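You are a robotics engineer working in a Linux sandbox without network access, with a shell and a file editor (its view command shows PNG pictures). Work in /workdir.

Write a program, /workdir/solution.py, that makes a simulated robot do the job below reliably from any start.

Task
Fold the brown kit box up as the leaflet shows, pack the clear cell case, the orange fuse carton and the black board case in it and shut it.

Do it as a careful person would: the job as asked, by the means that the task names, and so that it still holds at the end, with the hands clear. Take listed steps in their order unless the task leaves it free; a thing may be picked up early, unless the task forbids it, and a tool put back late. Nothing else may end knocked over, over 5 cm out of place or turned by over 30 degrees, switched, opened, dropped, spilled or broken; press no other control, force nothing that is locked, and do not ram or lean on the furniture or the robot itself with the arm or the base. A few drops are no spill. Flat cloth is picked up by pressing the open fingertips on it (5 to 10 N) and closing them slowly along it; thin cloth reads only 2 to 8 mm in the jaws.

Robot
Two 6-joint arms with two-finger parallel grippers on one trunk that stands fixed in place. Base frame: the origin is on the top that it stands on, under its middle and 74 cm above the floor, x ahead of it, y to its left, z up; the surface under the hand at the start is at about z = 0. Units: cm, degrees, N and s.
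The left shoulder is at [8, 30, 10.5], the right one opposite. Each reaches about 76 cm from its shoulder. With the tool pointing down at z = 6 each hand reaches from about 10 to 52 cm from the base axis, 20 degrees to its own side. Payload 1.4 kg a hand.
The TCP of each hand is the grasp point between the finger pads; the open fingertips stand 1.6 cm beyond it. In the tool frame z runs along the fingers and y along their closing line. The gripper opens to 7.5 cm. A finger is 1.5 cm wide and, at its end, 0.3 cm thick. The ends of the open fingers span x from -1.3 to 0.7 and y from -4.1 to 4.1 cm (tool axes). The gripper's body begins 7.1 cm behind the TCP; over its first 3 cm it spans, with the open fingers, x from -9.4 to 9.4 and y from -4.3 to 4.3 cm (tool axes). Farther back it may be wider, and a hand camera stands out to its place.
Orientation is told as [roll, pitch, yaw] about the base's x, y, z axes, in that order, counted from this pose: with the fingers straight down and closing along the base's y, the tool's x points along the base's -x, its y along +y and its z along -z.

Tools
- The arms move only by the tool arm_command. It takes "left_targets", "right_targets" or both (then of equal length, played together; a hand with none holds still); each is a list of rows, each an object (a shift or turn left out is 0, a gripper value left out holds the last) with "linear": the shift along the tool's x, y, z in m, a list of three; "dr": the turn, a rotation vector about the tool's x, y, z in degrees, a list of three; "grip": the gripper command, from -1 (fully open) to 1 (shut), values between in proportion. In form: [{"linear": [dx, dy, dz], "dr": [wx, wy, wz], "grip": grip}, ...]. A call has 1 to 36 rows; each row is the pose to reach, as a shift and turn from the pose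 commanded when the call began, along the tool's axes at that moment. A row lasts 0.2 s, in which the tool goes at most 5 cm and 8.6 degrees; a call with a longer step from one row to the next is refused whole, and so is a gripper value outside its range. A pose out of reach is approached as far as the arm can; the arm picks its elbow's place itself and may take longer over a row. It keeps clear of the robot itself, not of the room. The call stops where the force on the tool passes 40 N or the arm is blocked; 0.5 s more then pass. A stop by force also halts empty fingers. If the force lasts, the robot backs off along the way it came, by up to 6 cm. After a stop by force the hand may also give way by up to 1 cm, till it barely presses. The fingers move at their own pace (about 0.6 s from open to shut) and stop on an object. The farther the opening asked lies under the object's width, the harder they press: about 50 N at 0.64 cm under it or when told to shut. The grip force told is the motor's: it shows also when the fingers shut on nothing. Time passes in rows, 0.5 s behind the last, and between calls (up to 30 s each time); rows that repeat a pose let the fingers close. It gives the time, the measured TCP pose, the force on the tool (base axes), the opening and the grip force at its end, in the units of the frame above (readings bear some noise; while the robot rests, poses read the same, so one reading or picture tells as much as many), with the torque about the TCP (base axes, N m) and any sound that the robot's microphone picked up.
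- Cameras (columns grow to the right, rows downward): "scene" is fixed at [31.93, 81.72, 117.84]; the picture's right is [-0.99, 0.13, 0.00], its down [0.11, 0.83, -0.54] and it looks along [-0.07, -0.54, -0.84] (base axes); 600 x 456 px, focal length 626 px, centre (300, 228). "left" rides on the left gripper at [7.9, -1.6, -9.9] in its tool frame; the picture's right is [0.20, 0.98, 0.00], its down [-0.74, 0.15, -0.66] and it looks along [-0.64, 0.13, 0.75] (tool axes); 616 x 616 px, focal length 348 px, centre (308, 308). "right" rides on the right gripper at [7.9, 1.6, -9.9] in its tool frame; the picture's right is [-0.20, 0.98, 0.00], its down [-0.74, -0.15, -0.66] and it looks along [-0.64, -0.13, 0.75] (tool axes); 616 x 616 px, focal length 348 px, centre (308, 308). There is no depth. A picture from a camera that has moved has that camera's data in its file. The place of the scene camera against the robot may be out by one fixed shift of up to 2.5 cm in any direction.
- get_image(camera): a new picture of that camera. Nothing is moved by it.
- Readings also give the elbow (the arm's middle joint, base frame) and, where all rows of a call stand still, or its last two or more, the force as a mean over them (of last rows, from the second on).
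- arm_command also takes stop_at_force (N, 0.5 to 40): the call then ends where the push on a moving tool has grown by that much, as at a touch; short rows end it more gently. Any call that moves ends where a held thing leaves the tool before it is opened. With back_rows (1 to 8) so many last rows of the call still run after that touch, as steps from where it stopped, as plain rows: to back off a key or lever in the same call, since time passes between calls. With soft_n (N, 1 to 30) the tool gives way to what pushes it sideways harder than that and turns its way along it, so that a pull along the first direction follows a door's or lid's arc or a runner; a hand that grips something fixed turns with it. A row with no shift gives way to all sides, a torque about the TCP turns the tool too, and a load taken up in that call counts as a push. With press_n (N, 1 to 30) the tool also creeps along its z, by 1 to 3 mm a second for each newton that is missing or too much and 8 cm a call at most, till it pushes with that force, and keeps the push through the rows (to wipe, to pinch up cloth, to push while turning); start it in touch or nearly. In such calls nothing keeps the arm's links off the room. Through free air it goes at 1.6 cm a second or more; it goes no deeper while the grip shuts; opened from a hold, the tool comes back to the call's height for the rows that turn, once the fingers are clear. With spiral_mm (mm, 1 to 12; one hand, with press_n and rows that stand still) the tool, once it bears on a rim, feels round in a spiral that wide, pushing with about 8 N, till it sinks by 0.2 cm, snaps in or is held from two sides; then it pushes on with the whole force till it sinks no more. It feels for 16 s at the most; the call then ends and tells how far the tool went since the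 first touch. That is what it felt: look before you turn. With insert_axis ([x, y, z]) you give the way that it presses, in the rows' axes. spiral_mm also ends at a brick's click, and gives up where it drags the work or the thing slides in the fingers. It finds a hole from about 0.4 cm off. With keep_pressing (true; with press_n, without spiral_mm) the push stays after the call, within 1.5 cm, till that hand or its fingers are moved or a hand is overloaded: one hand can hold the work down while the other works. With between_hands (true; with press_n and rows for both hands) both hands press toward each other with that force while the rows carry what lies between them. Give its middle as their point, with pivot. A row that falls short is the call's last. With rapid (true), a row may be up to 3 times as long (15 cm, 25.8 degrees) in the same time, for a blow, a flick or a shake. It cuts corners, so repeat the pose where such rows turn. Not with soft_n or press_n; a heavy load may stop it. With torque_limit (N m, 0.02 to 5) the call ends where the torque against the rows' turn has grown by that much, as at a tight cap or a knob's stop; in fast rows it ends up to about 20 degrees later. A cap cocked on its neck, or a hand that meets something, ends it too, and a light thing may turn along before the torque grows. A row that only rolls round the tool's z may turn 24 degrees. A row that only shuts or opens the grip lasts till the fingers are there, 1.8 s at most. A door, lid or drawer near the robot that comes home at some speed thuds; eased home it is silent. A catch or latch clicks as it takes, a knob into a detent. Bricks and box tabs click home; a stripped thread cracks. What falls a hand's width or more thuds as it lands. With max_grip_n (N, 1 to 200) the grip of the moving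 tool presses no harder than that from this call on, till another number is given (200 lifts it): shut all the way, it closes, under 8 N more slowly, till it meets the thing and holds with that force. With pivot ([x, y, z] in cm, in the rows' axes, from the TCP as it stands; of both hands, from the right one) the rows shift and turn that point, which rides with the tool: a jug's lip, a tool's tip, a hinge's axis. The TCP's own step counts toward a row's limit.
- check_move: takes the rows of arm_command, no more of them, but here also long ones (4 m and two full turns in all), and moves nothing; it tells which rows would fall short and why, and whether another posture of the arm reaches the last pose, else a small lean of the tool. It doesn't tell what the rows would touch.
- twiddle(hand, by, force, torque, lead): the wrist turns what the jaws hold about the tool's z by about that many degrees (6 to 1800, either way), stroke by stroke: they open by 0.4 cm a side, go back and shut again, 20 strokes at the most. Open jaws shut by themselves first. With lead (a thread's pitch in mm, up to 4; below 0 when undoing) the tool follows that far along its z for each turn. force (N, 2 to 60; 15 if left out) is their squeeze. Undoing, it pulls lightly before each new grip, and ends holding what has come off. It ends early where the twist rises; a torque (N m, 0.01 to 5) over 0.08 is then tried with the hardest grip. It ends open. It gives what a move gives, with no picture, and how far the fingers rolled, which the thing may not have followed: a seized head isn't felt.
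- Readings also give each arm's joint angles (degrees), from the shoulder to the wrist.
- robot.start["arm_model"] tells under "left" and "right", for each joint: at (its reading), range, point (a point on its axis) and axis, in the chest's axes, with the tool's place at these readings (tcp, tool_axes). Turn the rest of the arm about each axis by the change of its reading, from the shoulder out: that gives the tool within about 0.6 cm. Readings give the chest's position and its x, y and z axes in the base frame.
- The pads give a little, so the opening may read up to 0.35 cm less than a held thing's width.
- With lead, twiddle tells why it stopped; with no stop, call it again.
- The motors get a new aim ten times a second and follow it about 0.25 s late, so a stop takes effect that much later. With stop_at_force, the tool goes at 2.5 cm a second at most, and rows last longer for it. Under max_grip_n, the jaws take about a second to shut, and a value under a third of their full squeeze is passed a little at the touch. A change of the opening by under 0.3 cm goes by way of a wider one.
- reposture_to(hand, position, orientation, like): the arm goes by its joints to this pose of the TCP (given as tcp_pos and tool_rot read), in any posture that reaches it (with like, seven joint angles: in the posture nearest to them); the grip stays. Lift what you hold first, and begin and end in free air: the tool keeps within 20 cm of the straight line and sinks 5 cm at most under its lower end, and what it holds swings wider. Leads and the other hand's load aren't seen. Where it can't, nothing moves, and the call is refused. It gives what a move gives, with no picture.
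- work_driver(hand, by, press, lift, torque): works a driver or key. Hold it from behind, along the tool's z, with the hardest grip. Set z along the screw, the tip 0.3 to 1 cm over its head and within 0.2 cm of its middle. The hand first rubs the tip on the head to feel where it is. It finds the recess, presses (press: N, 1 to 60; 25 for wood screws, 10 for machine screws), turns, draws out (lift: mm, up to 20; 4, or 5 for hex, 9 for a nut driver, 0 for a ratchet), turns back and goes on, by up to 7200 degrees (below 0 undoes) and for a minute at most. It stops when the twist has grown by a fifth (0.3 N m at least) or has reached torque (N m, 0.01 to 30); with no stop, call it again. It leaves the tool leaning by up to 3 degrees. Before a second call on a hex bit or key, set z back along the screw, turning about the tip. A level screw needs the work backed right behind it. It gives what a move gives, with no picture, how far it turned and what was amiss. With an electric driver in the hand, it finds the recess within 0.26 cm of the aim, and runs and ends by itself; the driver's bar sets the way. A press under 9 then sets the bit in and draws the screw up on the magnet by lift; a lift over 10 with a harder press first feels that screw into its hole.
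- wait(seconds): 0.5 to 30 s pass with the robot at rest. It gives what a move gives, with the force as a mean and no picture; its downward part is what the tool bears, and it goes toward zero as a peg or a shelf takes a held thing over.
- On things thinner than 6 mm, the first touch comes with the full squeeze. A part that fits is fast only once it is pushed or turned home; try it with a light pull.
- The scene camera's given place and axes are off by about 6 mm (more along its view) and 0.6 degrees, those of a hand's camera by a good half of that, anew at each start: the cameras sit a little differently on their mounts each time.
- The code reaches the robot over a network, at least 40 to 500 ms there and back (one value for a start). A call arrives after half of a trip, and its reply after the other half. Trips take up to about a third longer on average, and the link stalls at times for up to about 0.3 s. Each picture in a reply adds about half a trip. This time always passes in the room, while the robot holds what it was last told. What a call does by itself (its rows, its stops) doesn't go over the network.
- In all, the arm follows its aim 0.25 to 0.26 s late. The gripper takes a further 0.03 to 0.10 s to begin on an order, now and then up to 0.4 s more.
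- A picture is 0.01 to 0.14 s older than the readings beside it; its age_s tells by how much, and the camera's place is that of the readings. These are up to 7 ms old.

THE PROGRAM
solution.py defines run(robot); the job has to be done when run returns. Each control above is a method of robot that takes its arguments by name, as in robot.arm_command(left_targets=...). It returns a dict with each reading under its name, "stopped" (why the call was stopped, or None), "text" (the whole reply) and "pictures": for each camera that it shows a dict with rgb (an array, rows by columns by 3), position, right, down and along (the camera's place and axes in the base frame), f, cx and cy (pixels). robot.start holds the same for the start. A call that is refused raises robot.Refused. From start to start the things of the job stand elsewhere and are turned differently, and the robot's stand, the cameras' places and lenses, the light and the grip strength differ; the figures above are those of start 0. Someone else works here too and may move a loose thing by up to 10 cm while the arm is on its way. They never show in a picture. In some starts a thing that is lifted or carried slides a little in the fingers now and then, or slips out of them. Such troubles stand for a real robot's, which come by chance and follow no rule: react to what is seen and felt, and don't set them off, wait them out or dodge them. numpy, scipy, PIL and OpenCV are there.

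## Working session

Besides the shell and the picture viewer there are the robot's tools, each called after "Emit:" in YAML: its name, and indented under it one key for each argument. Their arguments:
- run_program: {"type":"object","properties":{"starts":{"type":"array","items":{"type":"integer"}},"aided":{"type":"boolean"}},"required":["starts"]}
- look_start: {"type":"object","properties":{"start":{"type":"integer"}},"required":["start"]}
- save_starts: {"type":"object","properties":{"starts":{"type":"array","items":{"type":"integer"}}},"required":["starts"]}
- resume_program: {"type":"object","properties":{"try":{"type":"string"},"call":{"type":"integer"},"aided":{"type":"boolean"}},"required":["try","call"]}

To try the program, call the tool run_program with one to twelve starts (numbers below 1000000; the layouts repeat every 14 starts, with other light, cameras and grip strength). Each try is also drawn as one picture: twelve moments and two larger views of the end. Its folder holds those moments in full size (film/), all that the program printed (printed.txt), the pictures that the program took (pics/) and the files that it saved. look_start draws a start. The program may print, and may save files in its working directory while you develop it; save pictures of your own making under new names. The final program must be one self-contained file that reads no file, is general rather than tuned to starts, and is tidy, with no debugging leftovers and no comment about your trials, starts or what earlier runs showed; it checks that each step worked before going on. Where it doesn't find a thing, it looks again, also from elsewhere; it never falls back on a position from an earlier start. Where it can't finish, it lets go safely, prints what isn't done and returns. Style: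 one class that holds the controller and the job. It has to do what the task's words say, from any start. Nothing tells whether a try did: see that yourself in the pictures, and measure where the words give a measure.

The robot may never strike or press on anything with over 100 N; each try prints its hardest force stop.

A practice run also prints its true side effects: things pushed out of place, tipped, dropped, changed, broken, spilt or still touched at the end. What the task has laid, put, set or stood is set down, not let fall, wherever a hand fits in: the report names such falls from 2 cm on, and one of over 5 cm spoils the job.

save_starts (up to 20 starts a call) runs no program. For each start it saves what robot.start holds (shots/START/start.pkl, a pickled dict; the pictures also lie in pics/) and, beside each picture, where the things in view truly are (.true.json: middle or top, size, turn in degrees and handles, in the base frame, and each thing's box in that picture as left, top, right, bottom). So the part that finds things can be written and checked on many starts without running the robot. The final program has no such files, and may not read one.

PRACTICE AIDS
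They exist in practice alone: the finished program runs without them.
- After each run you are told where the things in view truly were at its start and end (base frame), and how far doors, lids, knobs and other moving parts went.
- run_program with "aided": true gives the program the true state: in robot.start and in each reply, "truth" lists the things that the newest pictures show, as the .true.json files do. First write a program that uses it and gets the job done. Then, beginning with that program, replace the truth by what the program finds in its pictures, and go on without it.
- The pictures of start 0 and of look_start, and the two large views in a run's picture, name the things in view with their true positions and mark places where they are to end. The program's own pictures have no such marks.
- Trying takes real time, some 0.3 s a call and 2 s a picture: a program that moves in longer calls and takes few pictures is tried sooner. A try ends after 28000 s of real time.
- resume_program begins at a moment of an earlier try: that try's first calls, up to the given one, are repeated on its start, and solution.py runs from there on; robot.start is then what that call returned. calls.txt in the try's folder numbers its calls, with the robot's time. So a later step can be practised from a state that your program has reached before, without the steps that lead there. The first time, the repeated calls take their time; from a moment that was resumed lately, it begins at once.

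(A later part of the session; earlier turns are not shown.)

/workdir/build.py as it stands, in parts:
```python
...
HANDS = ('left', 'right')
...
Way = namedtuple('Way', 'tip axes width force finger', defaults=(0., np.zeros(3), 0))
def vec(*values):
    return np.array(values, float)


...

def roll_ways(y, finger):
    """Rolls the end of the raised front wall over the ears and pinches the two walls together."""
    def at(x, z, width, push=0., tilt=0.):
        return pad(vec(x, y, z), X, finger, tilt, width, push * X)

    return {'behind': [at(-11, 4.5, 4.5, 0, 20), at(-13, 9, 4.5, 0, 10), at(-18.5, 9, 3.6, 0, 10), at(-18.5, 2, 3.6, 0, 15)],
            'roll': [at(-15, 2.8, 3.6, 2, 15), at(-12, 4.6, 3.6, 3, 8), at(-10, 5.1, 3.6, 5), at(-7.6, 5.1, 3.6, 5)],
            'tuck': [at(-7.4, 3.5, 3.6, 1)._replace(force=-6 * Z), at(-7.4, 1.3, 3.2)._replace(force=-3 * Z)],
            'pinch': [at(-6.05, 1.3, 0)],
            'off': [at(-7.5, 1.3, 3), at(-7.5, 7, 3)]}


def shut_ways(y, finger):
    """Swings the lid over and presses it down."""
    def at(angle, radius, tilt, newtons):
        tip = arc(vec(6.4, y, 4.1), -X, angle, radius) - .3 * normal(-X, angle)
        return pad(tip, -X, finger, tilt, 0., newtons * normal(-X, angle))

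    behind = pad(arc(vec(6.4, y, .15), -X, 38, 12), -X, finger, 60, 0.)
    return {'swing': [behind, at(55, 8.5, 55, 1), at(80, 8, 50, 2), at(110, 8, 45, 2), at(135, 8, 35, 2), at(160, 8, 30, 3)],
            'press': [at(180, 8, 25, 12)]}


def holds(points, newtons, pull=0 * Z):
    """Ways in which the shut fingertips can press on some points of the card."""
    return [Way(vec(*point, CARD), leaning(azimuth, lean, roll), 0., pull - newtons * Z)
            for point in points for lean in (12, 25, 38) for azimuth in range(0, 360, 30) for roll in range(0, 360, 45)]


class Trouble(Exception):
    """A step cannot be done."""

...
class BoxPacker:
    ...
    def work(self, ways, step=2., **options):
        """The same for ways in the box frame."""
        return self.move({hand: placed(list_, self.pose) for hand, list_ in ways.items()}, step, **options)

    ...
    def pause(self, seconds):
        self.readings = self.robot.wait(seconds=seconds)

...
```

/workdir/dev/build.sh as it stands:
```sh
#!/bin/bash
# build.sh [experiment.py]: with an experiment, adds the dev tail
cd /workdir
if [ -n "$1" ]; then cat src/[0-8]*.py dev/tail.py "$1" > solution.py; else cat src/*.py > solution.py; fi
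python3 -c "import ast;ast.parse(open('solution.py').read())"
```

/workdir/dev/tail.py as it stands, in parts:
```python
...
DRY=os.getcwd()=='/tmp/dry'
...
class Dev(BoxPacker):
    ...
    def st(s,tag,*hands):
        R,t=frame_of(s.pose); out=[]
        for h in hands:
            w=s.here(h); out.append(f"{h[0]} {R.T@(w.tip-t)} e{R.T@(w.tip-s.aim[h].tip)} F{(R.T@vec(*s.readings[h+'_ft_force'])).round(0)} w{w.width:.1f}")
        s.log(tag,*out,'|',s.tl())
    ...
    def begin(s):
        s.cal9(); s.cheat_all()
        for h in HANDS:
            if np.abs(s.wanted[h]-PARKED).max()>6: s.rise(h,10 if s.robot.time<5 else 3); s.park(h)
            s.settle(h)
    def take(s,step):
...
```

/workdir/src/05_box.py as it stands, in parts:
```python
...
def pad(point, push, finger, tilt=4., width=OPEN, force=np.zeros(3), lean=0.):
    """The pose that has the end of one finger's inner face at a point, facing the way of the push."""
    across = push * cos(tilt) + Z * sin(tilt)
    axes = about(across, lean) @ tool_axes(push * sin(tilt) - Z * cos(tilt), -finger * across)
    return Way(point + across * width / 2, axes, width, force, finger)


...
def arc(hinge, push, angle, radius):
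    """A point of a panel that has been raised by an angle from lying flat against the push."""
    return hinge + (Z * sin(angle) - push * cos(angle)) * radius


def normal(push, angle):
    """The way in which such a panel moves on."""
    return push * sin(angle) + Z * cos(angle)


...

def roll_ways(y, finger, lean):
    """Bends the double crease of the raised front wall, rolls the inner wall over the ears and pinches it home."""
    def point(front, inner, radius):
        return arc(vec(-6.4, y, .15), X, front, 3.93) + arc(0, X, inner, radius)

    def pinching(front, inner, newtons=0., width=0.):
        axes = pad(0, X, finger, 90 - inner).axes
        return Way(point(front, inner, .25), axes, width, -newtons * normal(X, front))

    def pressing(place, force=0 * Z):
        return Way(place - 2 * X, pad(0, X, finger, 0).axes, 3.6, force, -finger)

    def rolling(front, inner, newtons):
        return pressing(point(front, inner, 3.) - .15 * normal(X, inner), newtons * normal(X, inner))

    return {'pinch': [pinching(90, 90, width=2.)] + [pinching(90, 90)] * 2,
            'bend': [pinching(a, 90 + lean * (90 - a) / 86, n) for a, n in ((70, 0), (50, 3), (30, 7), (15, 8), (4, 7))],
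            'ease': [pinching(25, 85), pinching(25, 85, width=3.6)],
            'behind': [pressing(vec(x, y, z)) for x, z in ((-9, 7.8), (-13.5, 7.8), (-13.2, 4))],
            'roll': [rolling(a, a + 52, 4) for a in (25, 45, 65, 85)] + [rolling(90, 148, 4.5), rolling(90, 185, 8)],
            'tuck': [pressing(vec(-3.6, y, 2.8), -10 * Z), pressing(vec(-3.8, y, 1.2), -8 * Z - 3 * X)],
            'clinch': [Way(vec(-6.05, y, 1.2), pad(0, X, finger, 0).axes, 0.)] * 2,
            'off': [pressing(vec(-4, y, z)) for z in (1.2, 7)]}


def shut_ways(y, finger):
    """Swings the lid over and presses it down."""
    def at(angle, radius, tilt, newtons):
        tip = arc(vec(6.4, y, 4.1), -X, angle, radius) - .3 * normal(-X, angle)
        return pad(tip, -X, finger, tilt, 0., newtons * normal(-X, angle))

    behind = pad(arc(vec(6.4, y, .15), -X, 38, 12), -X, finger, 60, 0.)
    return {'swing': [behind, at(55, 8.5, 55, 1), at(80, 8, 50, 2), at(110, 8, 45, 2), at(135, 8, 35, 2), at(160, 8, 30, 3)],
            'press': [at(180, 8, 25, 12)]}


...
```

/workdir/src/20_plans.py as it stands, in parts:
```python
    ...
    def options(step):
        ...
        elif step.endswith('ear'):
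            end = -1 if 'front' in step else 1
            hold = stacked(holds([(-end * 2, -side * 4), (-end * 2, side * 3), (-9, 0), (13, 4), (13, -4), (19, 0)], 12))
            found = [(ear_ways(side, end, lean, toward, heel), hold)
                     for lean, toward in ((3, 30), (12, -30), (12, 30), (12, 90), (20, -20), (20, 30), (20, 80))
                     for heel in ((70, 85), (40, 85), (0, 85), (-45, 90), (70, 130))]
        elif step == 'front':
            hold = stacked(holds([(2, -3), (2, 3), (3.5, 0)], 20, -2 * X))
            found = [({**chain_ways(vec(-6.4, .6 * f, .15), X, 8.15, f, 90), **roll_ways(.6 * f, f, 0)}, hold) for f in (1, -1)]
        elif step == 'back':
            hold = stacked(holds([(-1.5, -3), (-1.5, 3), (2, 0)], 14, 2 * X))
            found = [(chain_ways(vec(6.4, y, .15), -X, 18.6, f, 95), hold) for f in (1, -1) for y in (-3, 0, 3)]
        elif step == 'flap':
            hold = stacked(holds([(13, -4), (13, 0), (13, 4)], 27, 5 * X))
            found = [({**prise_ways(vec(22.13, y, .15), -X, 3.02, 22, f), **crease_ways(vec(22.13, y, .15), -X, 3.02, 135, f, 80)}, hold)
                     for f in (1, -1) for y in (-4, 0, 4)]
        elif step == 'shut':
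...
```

```bash
cd /workdir; d=$(ls -d runs/* | tail -1); tail -n +5 $d/log.txt | cut -c1-170
```

```text
#14 t580 roll r [-5.7  0.7  5.5] e[ 0.3  0.1 -0.3] F[-10.   1.  -1.] w3.5 | RFE=94 front=80 rim=74 LFE=93 box[21.4 15.1 90. ]
#15 t581 tuck r [-5.1  0.6  3.7] e[ 0.5  0.  -0.2] F[-1.  0.  8.] w4.1 | RS=90 RFE=107 front=89 rim=88 inner=11 LFE=107 LS=90 box[21.4 15.1 90. ]
#16 t583 tuck r [-5.1  0.6  3.2] e[0.5 0.  0.6] F[-2.  0. 15.] w4.0 | RS=92 inner=18 LS=92 box[21.4 15.1 90. ]
#17 t584 again r [-4.4  0.4  5.5] e[ 1.2 -0.2  0.3] F[ 7. -3.  1.] w4.0 | RS=80 RFE=88 front=71 rim=62 inner=4 LFE=92 LS=82 box[21.4 15.1 90. ]
#18 t586 tuck r [-7.7  0.8  2.6] e[-2.1  0.2 -1.3] F[-1. -1.  5.] w4.1 | front=30 rim=75 box[21.4 15.1 90. ]
#19 t587 tuck r [-8.1  1.4  0.5] e[-2.5  0.8 -2.1] F[ 2. -1.  9.] w4.0 | front=36 rim=52 box[21.4 15.1 90. ]
#20 t588 tucked r [-8.   1.1  0.5] e[-2.3  0.5 -1. ] F[ 4. -1.  7.] w3.6 | front=41 box[21.4 15.1 90. ]
#21 t590 tucked r [-7.4  1.1  1.1] e[-1.6  0.5 -0.9] F[ 6. -2. -3.] w2.6 | front=60 box[21.4 15.1 90. ]
#22 t591 down r [-7.4  1.   1.2] e[-1.7  0.4 -0.7] F[-5.  2.  0.] w1.5 | front=68 rim=46 box[21.4 15.1 90. ]
#23 t592     ! stopped in row 3 (right hand): the held thing left the tool; the commanded pose is now the measured one ['stopped in row 3 (right hand): the held thing lef
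#23 t592 FAILED {'right': (array([  73.3,   33.5,   83.1,   67.5,   88.2, -104.2]), array([  73.2,   33.9,   83.9,   67.1,   87.8, -104.4]))} rim=36 inner=2 back=-2 lid=2
TROUBLE move failed
```

```bash
cd /workdir; export OMP_NUM_THREADS=1
python3 - <<'E'
s=open('src/05_box.py').read()
a=s.index('def roll_ways'); b=s.index('def shut_ways')
s=s[:a]+'''def roll_ways(y, finger):
    """Bends both creases of the rim, rolls the inner wall over the ears and draws it home."""
    upright = pad(0, X, finger, 0).axes

    def pinching(front, height, newtons=0., width=0.):
        return Way(arc(vec(-6.4, y, .15), X, front, 3.93) + height * Z, upright, width, -newtons * normal(X, front))

    def bending(height):
        return [pinching(a, height, n) for a, n in ((70, 0), (50, 2), (30, 6), (15, 8), (4, 7))]

    def pressing(x, z, width=4., force=0 * Z):
        return Way(vec(x - width / 2, y, z), upright, width, force, -finger)

    def rolling(front, bend, newtons, width=4.):
        angle = front + bend
        x, _, z = (arc(vec(-6.4, y, .15), X, front, 3.93) + arc(0, X, front + bend / 2, .69) + arc(0, X, angle, 2.4)
                   - .15 * normal(X, angle))
        return pressing(x, z, width, newtons * normal(X, angle))

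    return {'pinch': [pinching(90, 2.2)] * 2,
            'bend': bending(2.1),
            'pinch deeper': [pinching(45, 2.2), pinching(60, 2.2, width=1.5), pinching(75, .25, width=1.5)] + [pinching(80, .25)] * 2,
            'bend again': bending(.25),
            'behind': [pinching(25, .25), pinching(25, .25, width=4.)] + [pressing(x, z) for x, z in ((-8.5, 7.8), (-13.5, 7.8), (-13.2, 4))],
            'roll': [rolling(a, 55, 3.5) for a in (25, 45, 65, 80)] + [rolling(87, 65, 4), rolling(88, 90, 5)],
            'tuck': [rolling(88, 115, 7), rolling(88, 135, 7, 3.5), rolling(88, 155, 6, 2.6)],
            'clinch': [pressing(-6.55 + w, z, w, -n * Z) for w, z, n in ((1.6, 1.5, 4), (1.2, 1.3, 7), (.9, 1.1, 10), (.8, .8, 12))],
            'off': [pressing(-4.8, z, 2.5) for z in (1.2, 7)]}


'''+s[b:]
open('src/05_box.py','w').write(s)
E
sed -i 's/roll_ways(.6 \* f, f, 0)/roll_ways(.6 * f, f)/' src/20_plans.py
cat > exp/e8.py <<'E'
@guarded
def run(robot):
    g=Dev(robot); g.begin()
    if DRY: g.pose=vec(21.4,15.2,90); g.folds={'left side':82,'right side':80,'front':23,**{f'{a} {b} ear':90 for a in HANDS for b in ('front','back')}}; g.items={}
    h,o,S=g.take('front')
    g.work({h:S['under']+S['raise']},1.)
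    g.work({h:S['pinch']},max_grip_n=30)
    g.work({h:S['bend']},.7); g.st('bend',h); g.pause(1.5)
    g.work({h:S['pinch deeper']},1.); g.st('deeper',h)
    g.work({h:S['bend again']},.7); g.st('bend',h); g.pause(1.5)
    g.work({h:S['behind']}); g.st('behind',h); g.work({h:S['roll'][:-2]},.7); g.st('roll',h)
    for w in S['roll'][-2:]+S['tuck']: g.work({h:[w]},.5); g.st('tuck',h)
    for w in S['clinch']: g.work({h:[w,w]},.5,max_grip_n=25); g.st('clinch',h)
    g.work({h:S['off'][:1]*2}); g.st('open',h); g.pause(2); g.st('open',h)
E
dev/build.sh exp/e8.py; python3 dev/dry.py 9; grep -E "PLAN|TIP|TROUBLE" /tmp/dry/log.txt
```

```text
#7 t8 PLAN front 1.7 right x [ 0. -1.  0.] 1 hold [3.5 0.  0.3] [-0.4  0.2 -0.9]
```

Emit:
resume_program:
  try: "035_start9"
  call: 178
  aided: true

```text
start 9: the program ran to its end; ended at 599 s after 28 calls; force stops 0; side effects: kit box is still touched; kit box front is still touched; kit box inner is still touched; picture: runs/043_start9/film.png
truly, at the start (base frame, cm): brown kit box middle [20.9, -14.1, 0.2], turned 139.0 degrees; clear cell case middle [0.9, -11.5, 1.2], turned 148.0 degrees; brown kit box inside top [20.8, -14.3, 0.3], turned 139.0 degrees; orange fuse carton middle [20.2, 21.5, 1.4], turned -114.0 degrees; black board case middle [10.8, -47.2, 1.1], turned 38.0 degrees; parts bin middle [53.5, 35.0, 6.3], turned -90.0 degrees; brown kit box left side middle [29.2, -21.5, 0.2], turned to 0.0 degrees (shut 90.0, open 0.0); brown kit box left front ear middle [34.8, -15.1, 0.2], turned to 0.0 degrees (shut 90.0, open 0.0); brown kit box left back ear middle [23.7, -27.7, 0.2], turned to 0.0 degrees (shut 90.0, open 0.0); leaflet middle [54.7, -15.6, 13.3], turned -85.0 degrees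; brown kit box left lid wing middle [17.6, -33.2, 0.2], turned to 0.0 degrees (shut 90.0, open 0.0); brown kit box front wall middle [26.4, -7.8, 0.2], turned to -0.0 degrees (shut 90.0, open 0.0); brown kit box back wall middle [15.3, -20.4, 0.2], turned to -0.0 degrees (shut 90.0, open 0.0); brown kit box wall top middle [27.9, -6.1, 0.2], turned to -0.0 degrees (shut 90.0, open 0.0); brown kit box inner wall middle [29.4, -4.4, 0.2], turned to 0.0 degrees (shut 90.0, open 0.0); brown kit box lid middle [10.2, -26.3, 0.2], turned to -0.0 degrees (shut 90.0, open 0.0)
truly, at the end (base frame, cm): brown kit box middle [21.4, 15.2, 0.1], turned 0.0 degrees; clear cell case middle [21.6, -48.1, 1.2], turned 30.0 degrees; brown kit box inside top [21.4, 15.3, 0.3], turned 0.0 degrees; orange fuse carton middle [31.6, -42.1, 1.4], turned -180.0 degrees; black board case middle [10.8, -47.2, 1.1], turned 38.0 degrees; brown kit box inner wall middle [21.4, 10.2, 3.2], turned to 113.3 degrees (shut 90.0, open 0.0); brown kit box wall top middle [21.4, 8.8, 4.4], turned to 28.9 degrees (shut 90.0, open 0.0); brown kit box front wall middle [21.4, 8.7, 2.1], turned to 87.7 degrees (shut 90.0, open 0.0); brown kit box back wall middle [21.5, 23.6, 0.1], turned to 0.1 degrees (shut 90.0, open 0.0); brown kit box right back ear middle [28.5, 21.2, 2.2], turned to 90.1 degrees (shut 90.0, open 0.0); brown kit box right front ear middle [28.2, 9.0, 2.3], turned to 89.2 degrees (shut 90.0, open 0.0); brown kit box left back ear middle [14.4, 21.3, 2.2], turned to 89.3 degrees (shut 90.0, open 0.0); brown kit box right side middle [30.7, 15.1, 2.1], turned to 85.7 degrees (shut 90.0, open 0.0); brown kit box left side middle [12.1, 15.2, 2.1], turned to 85.7 degrees (shut 90.0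, open 0.0); brown kit box lid middle [21.5, 31.4, 0.2], turned to 0.4 degrees (shut 90.0, open 0.0); brown kit box right lid wing middle [31.6, 31.6, 0.2], turned to 0.3 degrees (shut 90.0, open 0.0)
truly, parts that move: brown kit box left side turns from 90 (shut) to 0 (open) degrees: 0 at the start, 0 to 85.9 on the way, 85.7 at the end; brown kit box left front ear turns from 90 (shut) to 0 (open) degrees: 0 at the start, 0 to 91.8 on the way, 89.2 at the end; brown kit box left back ear turns from 90 (shut) to 0 (open) degrees: 0 at the start, 0 to 89.4 on the way, 89.3 at the end; brown kit box left lid wing turns from 90 (shut) to 0 (open) degrees: 0 at the start, 0 to 0.1 on the way, 0.1 at the end; brown kit box front wall turns from 90 (shut) to 0 (open) degrees: -0 at the start, -0.3 to 90.8 on the way, 87.7 at the end; brown kit box back wall turns from 90 (shut) to 0 (open) degrees: -0 at the start, -11.7 to 0.2 on the way, 0.1 at the end; brown kit box wall top turns from 90 (shut) to 0 (open) degrees: -0 at the start, -0 to 37.1 on the way, 28.9 at the end; brown kit box inner wall turns from 90 (shut) to 0 (open) degrees: 0 at the start, 0 to 128 on the way, 113.3 at the end
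```

```bash
cd /workdir; d=$(ls -d runs/* | tail -1); tail -n +3 $d/log.txt | cut -c1-170
```

```text
#11 t566 bend r [-11.    0.4   2.3] e[-0.7 -0.2 -0.2] F[-2.  2.  6.] w0.2 | front=11 rim=13 inner=68 box[21.4 15.2 90. ]
#13 t570 deeper r [-9.   0.7  4.5] e[-1.9  0.1  0.2] F[-12.   3.   0.] w0.2 | front=54 rim=2 inner=39 box[21.4 15.2 90. ]
#14 t573 bend r [-11.1   0.6   0.7] e[-0.8 -0.   0.1] F[ 4. -1. 12.] w0.2 | front=-0 rim=4 inner=88 box[21.4 15.2 90. ]
#16 t579 behind r [-15.3   0.5   4.2] e[-0.1 -0.1  0.2] F[-1. -0.  2.] w4.0 | front=22 rim=2 inner=48 box[21.4 15.2 90. ]
#17 t583 roll r [-7.1  0.5  6.2] e[ 0.2 -0.1 -0.2] F[-4. -0.  2.] w4.0 | front=78 rim=6 inner=66 box[21.4 15.2 90. ]
#18 t584 tuck r [-6.3  0.5  5.6] e[-0.1 -0.1 -0.3] F[-8.  1.  0.] w4.0 | front=84 inner=74 box[21.4 15.2 90. ]
#19 t585 tuck r [-6.1  0.5  4.5] e[-0.5 -0.1 -0.3] F[-0. -2.  4.] w4.0 | rim=10 inner=93 box[21.4 15.2 90. ]
#20 t587 tuck r [-6.5  0.4  3.9] e[-0.8 -0.2  0.3] F[ 1.  0. 10.] w4.0 | inner=104 box[21.4 15.2 90. ]
#21 t588 tuck r [-6.5  0.2  2.8] e[-0.7 -0.4 -0. ] F[ 6. -2.  8.] w3.5 | RS=84 RFE=90 front=90 inner=127 LS=84 box[21.4 15.2 90. ]
#22 t589 tuck r [-6.1  0.   2.6] e[-0.2 -0.6  0.4] F[4. 1. 6.] w2.7 | rim=13 box[21.4 15.2 90. ]
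#23 t590 clinch r [-5.7  0.3  2.5] e[ 0.1 -0.3  1. ] F[ 5. -2. 12.] w1.9 | rim=17 box[21.4 15.2 90. ]
#24 t592 clinch r [-5.8  0.3  2.5] e[ 0.1 -0.3  1.2] F[ 3. -1. 11.] w1.6 | rim=25 box[21.4 15.2 90. ]
#25 t593 clinch r [-5.9  0.3  2.4] e[ 0.2 -0.3  1.3] F[ 2. -0. 15.] w1.5 | rim=29 box[21.4 15.2 90. ]
#26 t595 clinch r [-6.   0.3  2.2] e[ 0.1 -0.3  1.4] F[-2.  1. 16.] w1.3 | RS=86 rim=37 LS=86 box[21.4 15.2 90. ]
#27 t597 open r [-5.6  0.2  2.4] e[ 0.5 -0.4  1.2] F[-4.  0.  1.] w2.5 | front=88 rim=29 inner=113 LFE=89 box[21.4 15.2 90. ]
#28 t599 open r [-5.6  0.2  2.4] e[ 0.5 -0.4  1.2] F[-2. -1.  2.] w2.5 |  box[21.4 15.2 90. ]
```

```bash
cd /workdir; export OMP_NUM_THREADS=1
python3 - <<'E'
s=open('src/05_box.py').read()
a=s.index('def roll_ways'); b=s.index('def shut_ways')
s=s[:a]+'''def roll_ways(y, finger):
    """Starts the rim's first crease, rolls the inner wall over the ears and draws it home."""
    upright, foot = pad(0, X, finger, 0).axes, vec(-6.4, y, .15)

    def pinching(front, newtons=0., width=0.):
        return Way(arc(foot, X, front, 3.93) + .25 * Z, upright, width, -newtons * normal(X, front))

    def pressing(x, z, width=4., force=0 * Z):
        return Way(vec(x - width / 2, y, z), upright, width, force, -finger)

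    def rolling(front, bend, radius, newtons):
        x, _, z = arc(foot, X, front, 3.93) + arc(0, X, front + bend, radius) - .4 * normal(X, front + bend)
        return pressing(x, z, 4., newtons * normal(X, front + bend - 15))

    return {'pinch': [pinching(90, width=2.)] + [pinching(90)] * 2,
            'bend': [pinching(a, n) for a, n in ((70, 0), (50, 3), (28, 6))],
            'behind': [pinching(50), pinching(50, width=4.)] + [pressing(x, z) for x, z in ((-7, 8.6), (-12.5, 8.6), (-12.2, 5))],
            'roll': [rolling(50, 38, 2.4, 2), rolling(70, 42, 2.7, 3), rolling(88, 46, 3, 3.5), rolling(90, 62, 3.2, 4.5)],
            'tuck': [pressing(-3.3, 4.2, 4.2, vec(-.5, 0, -6)), pressing(-3.4, 3.4, 4.1, vec(-4, 0, -12)),
                     pressing(-3.7, 2.7, 3.6, vec(-7, 0, -15)), pressing(-4.3, 2., 2.7, vec(-5, 0, -10))],
            'clinch': [pressing(-6.55 + w, z, w, -n * Z) for w, z, n in ((1.6, 1.5, 5), (1.2, 1.3, 7), (.9, 1.1, 10), (.8, .8, 12))],
            'off': [pressing(-4.8, z, 2.5) for z in (1.2, 7)]}


'''+s[b:]
open('src/05_box.py','w').write(s)
E
cat > exp/e8.py <<'E'
@guarded
def run(robot):
    g=Dev(robot); g.begin()
    if DRY: g.pose=vec(21.4,15.2,90); g.folds={'left side':82,'right side':80,'front':23,**{f'{a} {b} ear':90 for a in HANDS for b in ('front','back')}}; g.items={}
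    h,o,S=g.take('front')
    g.work({h:S['under']+S['raise']},1.)
    g.work({h:S['pinch']},max_grip_n=30)
    g.work({h:S['bend']},.7); g.st('bend',h); g.pause(2)
    g.work({h:S['behind']}); g.st('behind',h)
    for w in S['roll']: g.work({h:[w]},.7); g.st('roll',h)
    for w in S['tuck']: g.work({h:[w]},.3); g.st('tuck',h)
    for w in S['clinch']: g.work({h:[w,w]},.5,max_grip_n=25); g.st('clinch',h)
    g.work({h:S['off'][:1]*2}); g.st('open',h); g.pause(2); g.st('open',h)
E
dev/build.sh exp/e8.py; python3 dev/dry.py 9; grep -E "PLAN|TIP|TROUBLE" /tmp/dry/log.txt
```

```text
#7 t8 PLAN front 1.7 right x [ 0. -1.  0.] 1 hold [3.5 0.  0.3] [-0.4  0.2 -0.9]
```

Emit:
resume_program:
  try: "035_start9"
  call: 178
  aided: true

```text
start 9: the program ran to its end; ended at 588 s after 23 calls; force stops 0; side effects: kit box is still touched; kit box front is still touched; kit box inner is still touched; picture: runs/044_start9/film.png
truly, at the start (base frame, cm): brown kit box middle [20.9, -14.1, 0.2], turned 139.0 degrees; clear cell case middle [0.9, -11.5, 1.2], turned 148.0 degrees; brown kit box inside top [20.8, -14.3, 0.3], turned 139.0 degrees; orange fuse carton middle [20.2, 21.5, 1.4], turned -114.0 degrees; black board case middle [10.8, -47.2, 1.1], turned 38.0 degrees; parts bin middle [53.5, 35.0, 6.3], turned -90.0 degrees; brown kit box left side middle [29.2, -21.5, 0.2], turned to 0.0 degrees (shut 90.0, open 0.0); brown kit box left front ear middle [34.8, -15.1, 0.2], turned to 0.0 degrees (shut 90.0, open 0.0); brown kit box left back ear middle [23.7, -27.7, 0.2], turned to 0.0 degrees (shut 90.0, open 0.0); leaflet middle [54.7, -15.6, 13.3], turned -85.0 degrees; brown kit box left lid wing middle [17.6, -33.2, 0.2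], turned to 0.0 degrees (shut 90.0, open 0.0); brown kit box front wall middle [26.4, -7.8, 0.2], turned to -0.0 degrees (shut 90.0, open 0.0); brown kit box back wall middle [15.3, -20.4, 0.2], turned to -0.0 degrees (shut 90.0, open 0.0); brown kit box wall top middle [27.9, -6.1, 0.2], turned to -0.0 degrees (shut 90.0, open 0.0); brown kit box inner wall middle [29.4, -4.4, 0.2], turned to 0.0 degrees (shut 90.0, open 0.0); brown kit box lid middle [10.2, -26.3, 0.2], turned to -0.0 degrees (shut 90.0, open 0.0)
truly, at the end (base frame, cm): brown kit box middle [21.4, 15.0, 0.2], turned 0.0 degrees; clear cell case middle [21.6, -48.1, 1.2], turned 30.0 degrees; brown kit box inside top [21.4, 15.2, 0.4], turned 0.0 degrees; black board case middle [10.8, -47.2, 1.1], turned 38.0 degrees; brown kit box inner wall middle [21.4, 9.5, 2.5], turned to 109.0 degrees (shut 90.0, open 0.0); brown kit box front wall middle [21.4, 8.6, 2.1], turned to 89.3 degrees (shut 90.0, open 0.0); brown kit box wall top middle [21.4, 8.8, 4.2], turned to 61.5 degrees (shut 90.0, open 0.0); brown kit box back wall middle [21.5, 23.4, 0.2], turned to -1.7 degrees (shut 90.0, open 0.0); brown kit box right back ear middle [28.5, 21.0, 2.3], turned to 90.1 degrees (shut 90.0, open 0.0); brown kit box right front ear middle [28.2, 8.8, 2.2], turned to 89.5 degrees (shut 90.0, open 0.0); brown kit box left back ear middle [14.4, 21.1, 2.3], turned to 89.3 degrees (shut 90.0, open 0.0); brown kit box right side middle [30.7, 14.9, 2.2], turned to 87.3 degrees (shut 90.0, open 0.0); brown kit box left side middle [12.2, 15.0, 2.2], turned to 87.3 degrees (shut 90.0, open 0.0); brown kit box lid middle [21.5, 31.2, 0.2], turned to 1.3 degrees (shut 90.0, open 0.0); brown kit box right lid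 wing middle [31.7, 31.4, 0.2], turned to 0.3 degrees (shut 90.0, open 0.0); brown kit box left lid wing middle [11.4, 31.5, 0.2], turned to 0.1 degrees (shut 90.0, open 0.0)
truly, parts that move: brown kit box left side turns from 90 (shut) to 0 (open) degrees: 0 at the start, 0 to 87.7 on the way, 87.3 at the end; brown kit box left front ear turns from 90 (shut) to 0 (open) degrees: 0 at the start, 0 to 107.3 on the way, 89.5 at the end; brown kit box left back ear turns from 90 (shut) to 0 (open) degrees: 0 at the start, 0 to 89.4 on the way, 89.3 at the end; brown kit box left lid wing turns from 90 (shut) to 0 (open) degrees: 0 at the start, 0 to 0.1 on the way, 0.1 at the end; brown kit box front wall turns from 90 (shut) to 0 (open) degrees: -0 at the start, -0 to 92.8 on the way, 89.3 at the end; brown kit box back wall turns from 90 (shut) to 0 (open) degrees: -0 at the start, -11.7 to 0.2 on the way, -1.7 at the end; brown kit box wall top turns from 90 (shut) to 0 (open) degrees: -0 at the start, -0 to 69.7 on the way, 61.5 at the end; brown kit box inner wall turns from 90 (shut) to 0 (open) degrees: 0 at the start, 0 to 111.5 on the way, 109 at the end
TROUBLE move failed
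```

```bash
cd /workdir; d=$(ls -d runs/* | tail -1); tail -n +3 $d/log.txt | cut -c1-170
```

```text
#11 t566 bend r [-10.1   0.5   2.4] e[-0.3 -0.1  0.1] F[3. 1. 4.] w0.3 | front=32 rim=52 inner=6 box[21.4 15.2 90. ]
#13 t573 behind r [-14.1   0.7   5. ] e[0.1 0.1 0. ] F[-4.  2.  1.] w3.9 | front=44 rim=27 inner=1 box[21.4 15.2 90. ]
#14 t574 roll r [-10.7   0.5   6. ] e[ 0.7 -0.1  0.4] F[-7.  1. -0.] w3.9 | front=61 rim=32 box[21.4 15.2 90. ]
#15 t576 roll r [-8.3  0.5  6.5] e[ 0.8 -0.1  0. ] F[-12.   2.  -4.] w3.9 | front=81 box[21.4 15.2 90. ]
#16 t578 roll r [-6.3  0.6  6.4] e[ 0.4  0.  -0.1] F[-9.  1. -1.] w3.9 | RFE=97 front=92 rim=40 inner=5 LFE=97 box[21.4 15.2 90. ]
#17 t579 roll r [-5.7  0.7  5.8] e[ 0.1  0.1 -0.1] F[-9.  1.  1.] w3.9 | RFE=105 rim=50 inner=8 LFE=106 box[21.4 15.2 90. ]
#18 t580 tuck r [-5.5  0.6  4.9] e[-0.1 -0.   0.7] F[ 3. -1. 11.] w4.1 | RFE=107 rim=59 inner=17 box[21.4 15.2 90. ]
#19 t582 tuck r [-6.   0.4  3.9] e[-0.6 -0.2  0.5] F[ 5. -1. 17.] w4.2 | RFE=104 rim=47 inner=51 LFE=105 box[21.4 15.2 90. ]
#20 t583 tuck r [-7.8  0.6  0.5] e[-2.3 -0.  -2.2] F[ 4. -1.  4.] w3.6 | RS=88 RFE=90 front=90 rim=70 inner=108 LFE=90 LS=88 box[21.4 15.2 90. ]
#21 t585 tuck r [-7.4  0.7  0.4] e[-1.8  0.1 -1.6] F[10. -1.  7.] w2.7 | inner=110 box[21.4 15.1 90. ]
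#22 t586 clinch r [-6.   0.6  0.3] e[-0.2  0.  -1.2] F[ 4. -1.  5.] w1.6 | rim=64 inner=105 box[21.4 15.1 90. ]
#23 t588     ! stopped in row 2 (right hand): the held thing left the tool; the commanded pose is now the measured one ['stopped in row 2 (right hand): the held thing lef
#23 t588 FAILED {'right': (array([  73.2,   34.4,   84.7,   66.5,   87.6, -104.5]), array([  73.2,   34.4,   84.7,   66.5,   87.6, -104.5]))} inner=112 box[21.4 15.1 90. 
TROUBLE move failed
```

```bash
cd /workdir; ls; wc -l src/* dev/* exp/*
```

```text
build.py
dev
exp
pics
runs
shots
solution.py
src
start0
tab.py
    177 src/00_head.py
    268 src/05_box.py
    242 src/10_motion.py
     95 src/20_plans.py
    136 src/40_shift.py
    109 dev/D9.pkl
    539 dev/E9.pkl
      0 dev/__pycache__
     94 dev/bound.pkl
      5 dev/build.sh
      0 dev/cal9_left.pkl
      0 dev/cal9_right.pkl
     31 dev/dry.py
     51 dev/flat.py
     36 dev/kin.py
      7 dev/kp.py
     18 dev/load.py
     15 dev/mont.py
     54 dev/ops.py
     66 dev/rig.py
     83 dev/rig2.py
      9 dev/scan.py
     31 dev/show.py
     17 dev/st.py
     21 dev/t1.py
     64 dev/t2.py
     28 dev/t3.py
     30 dev/t4.py
     14 dev/t5.py
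    112 dev/tail.py
     22 dev/top.py
     27 exp/e1.py
     14 exp/e2.py
     22 exp/e3.py
     11 exp/e4.py
     14 exp/e5.py
     18 exp/e6.py
      8 exp/e7.py
     13 exp/e8.py
   2501 totalwc: dev/__pycache__: Is a directory
```

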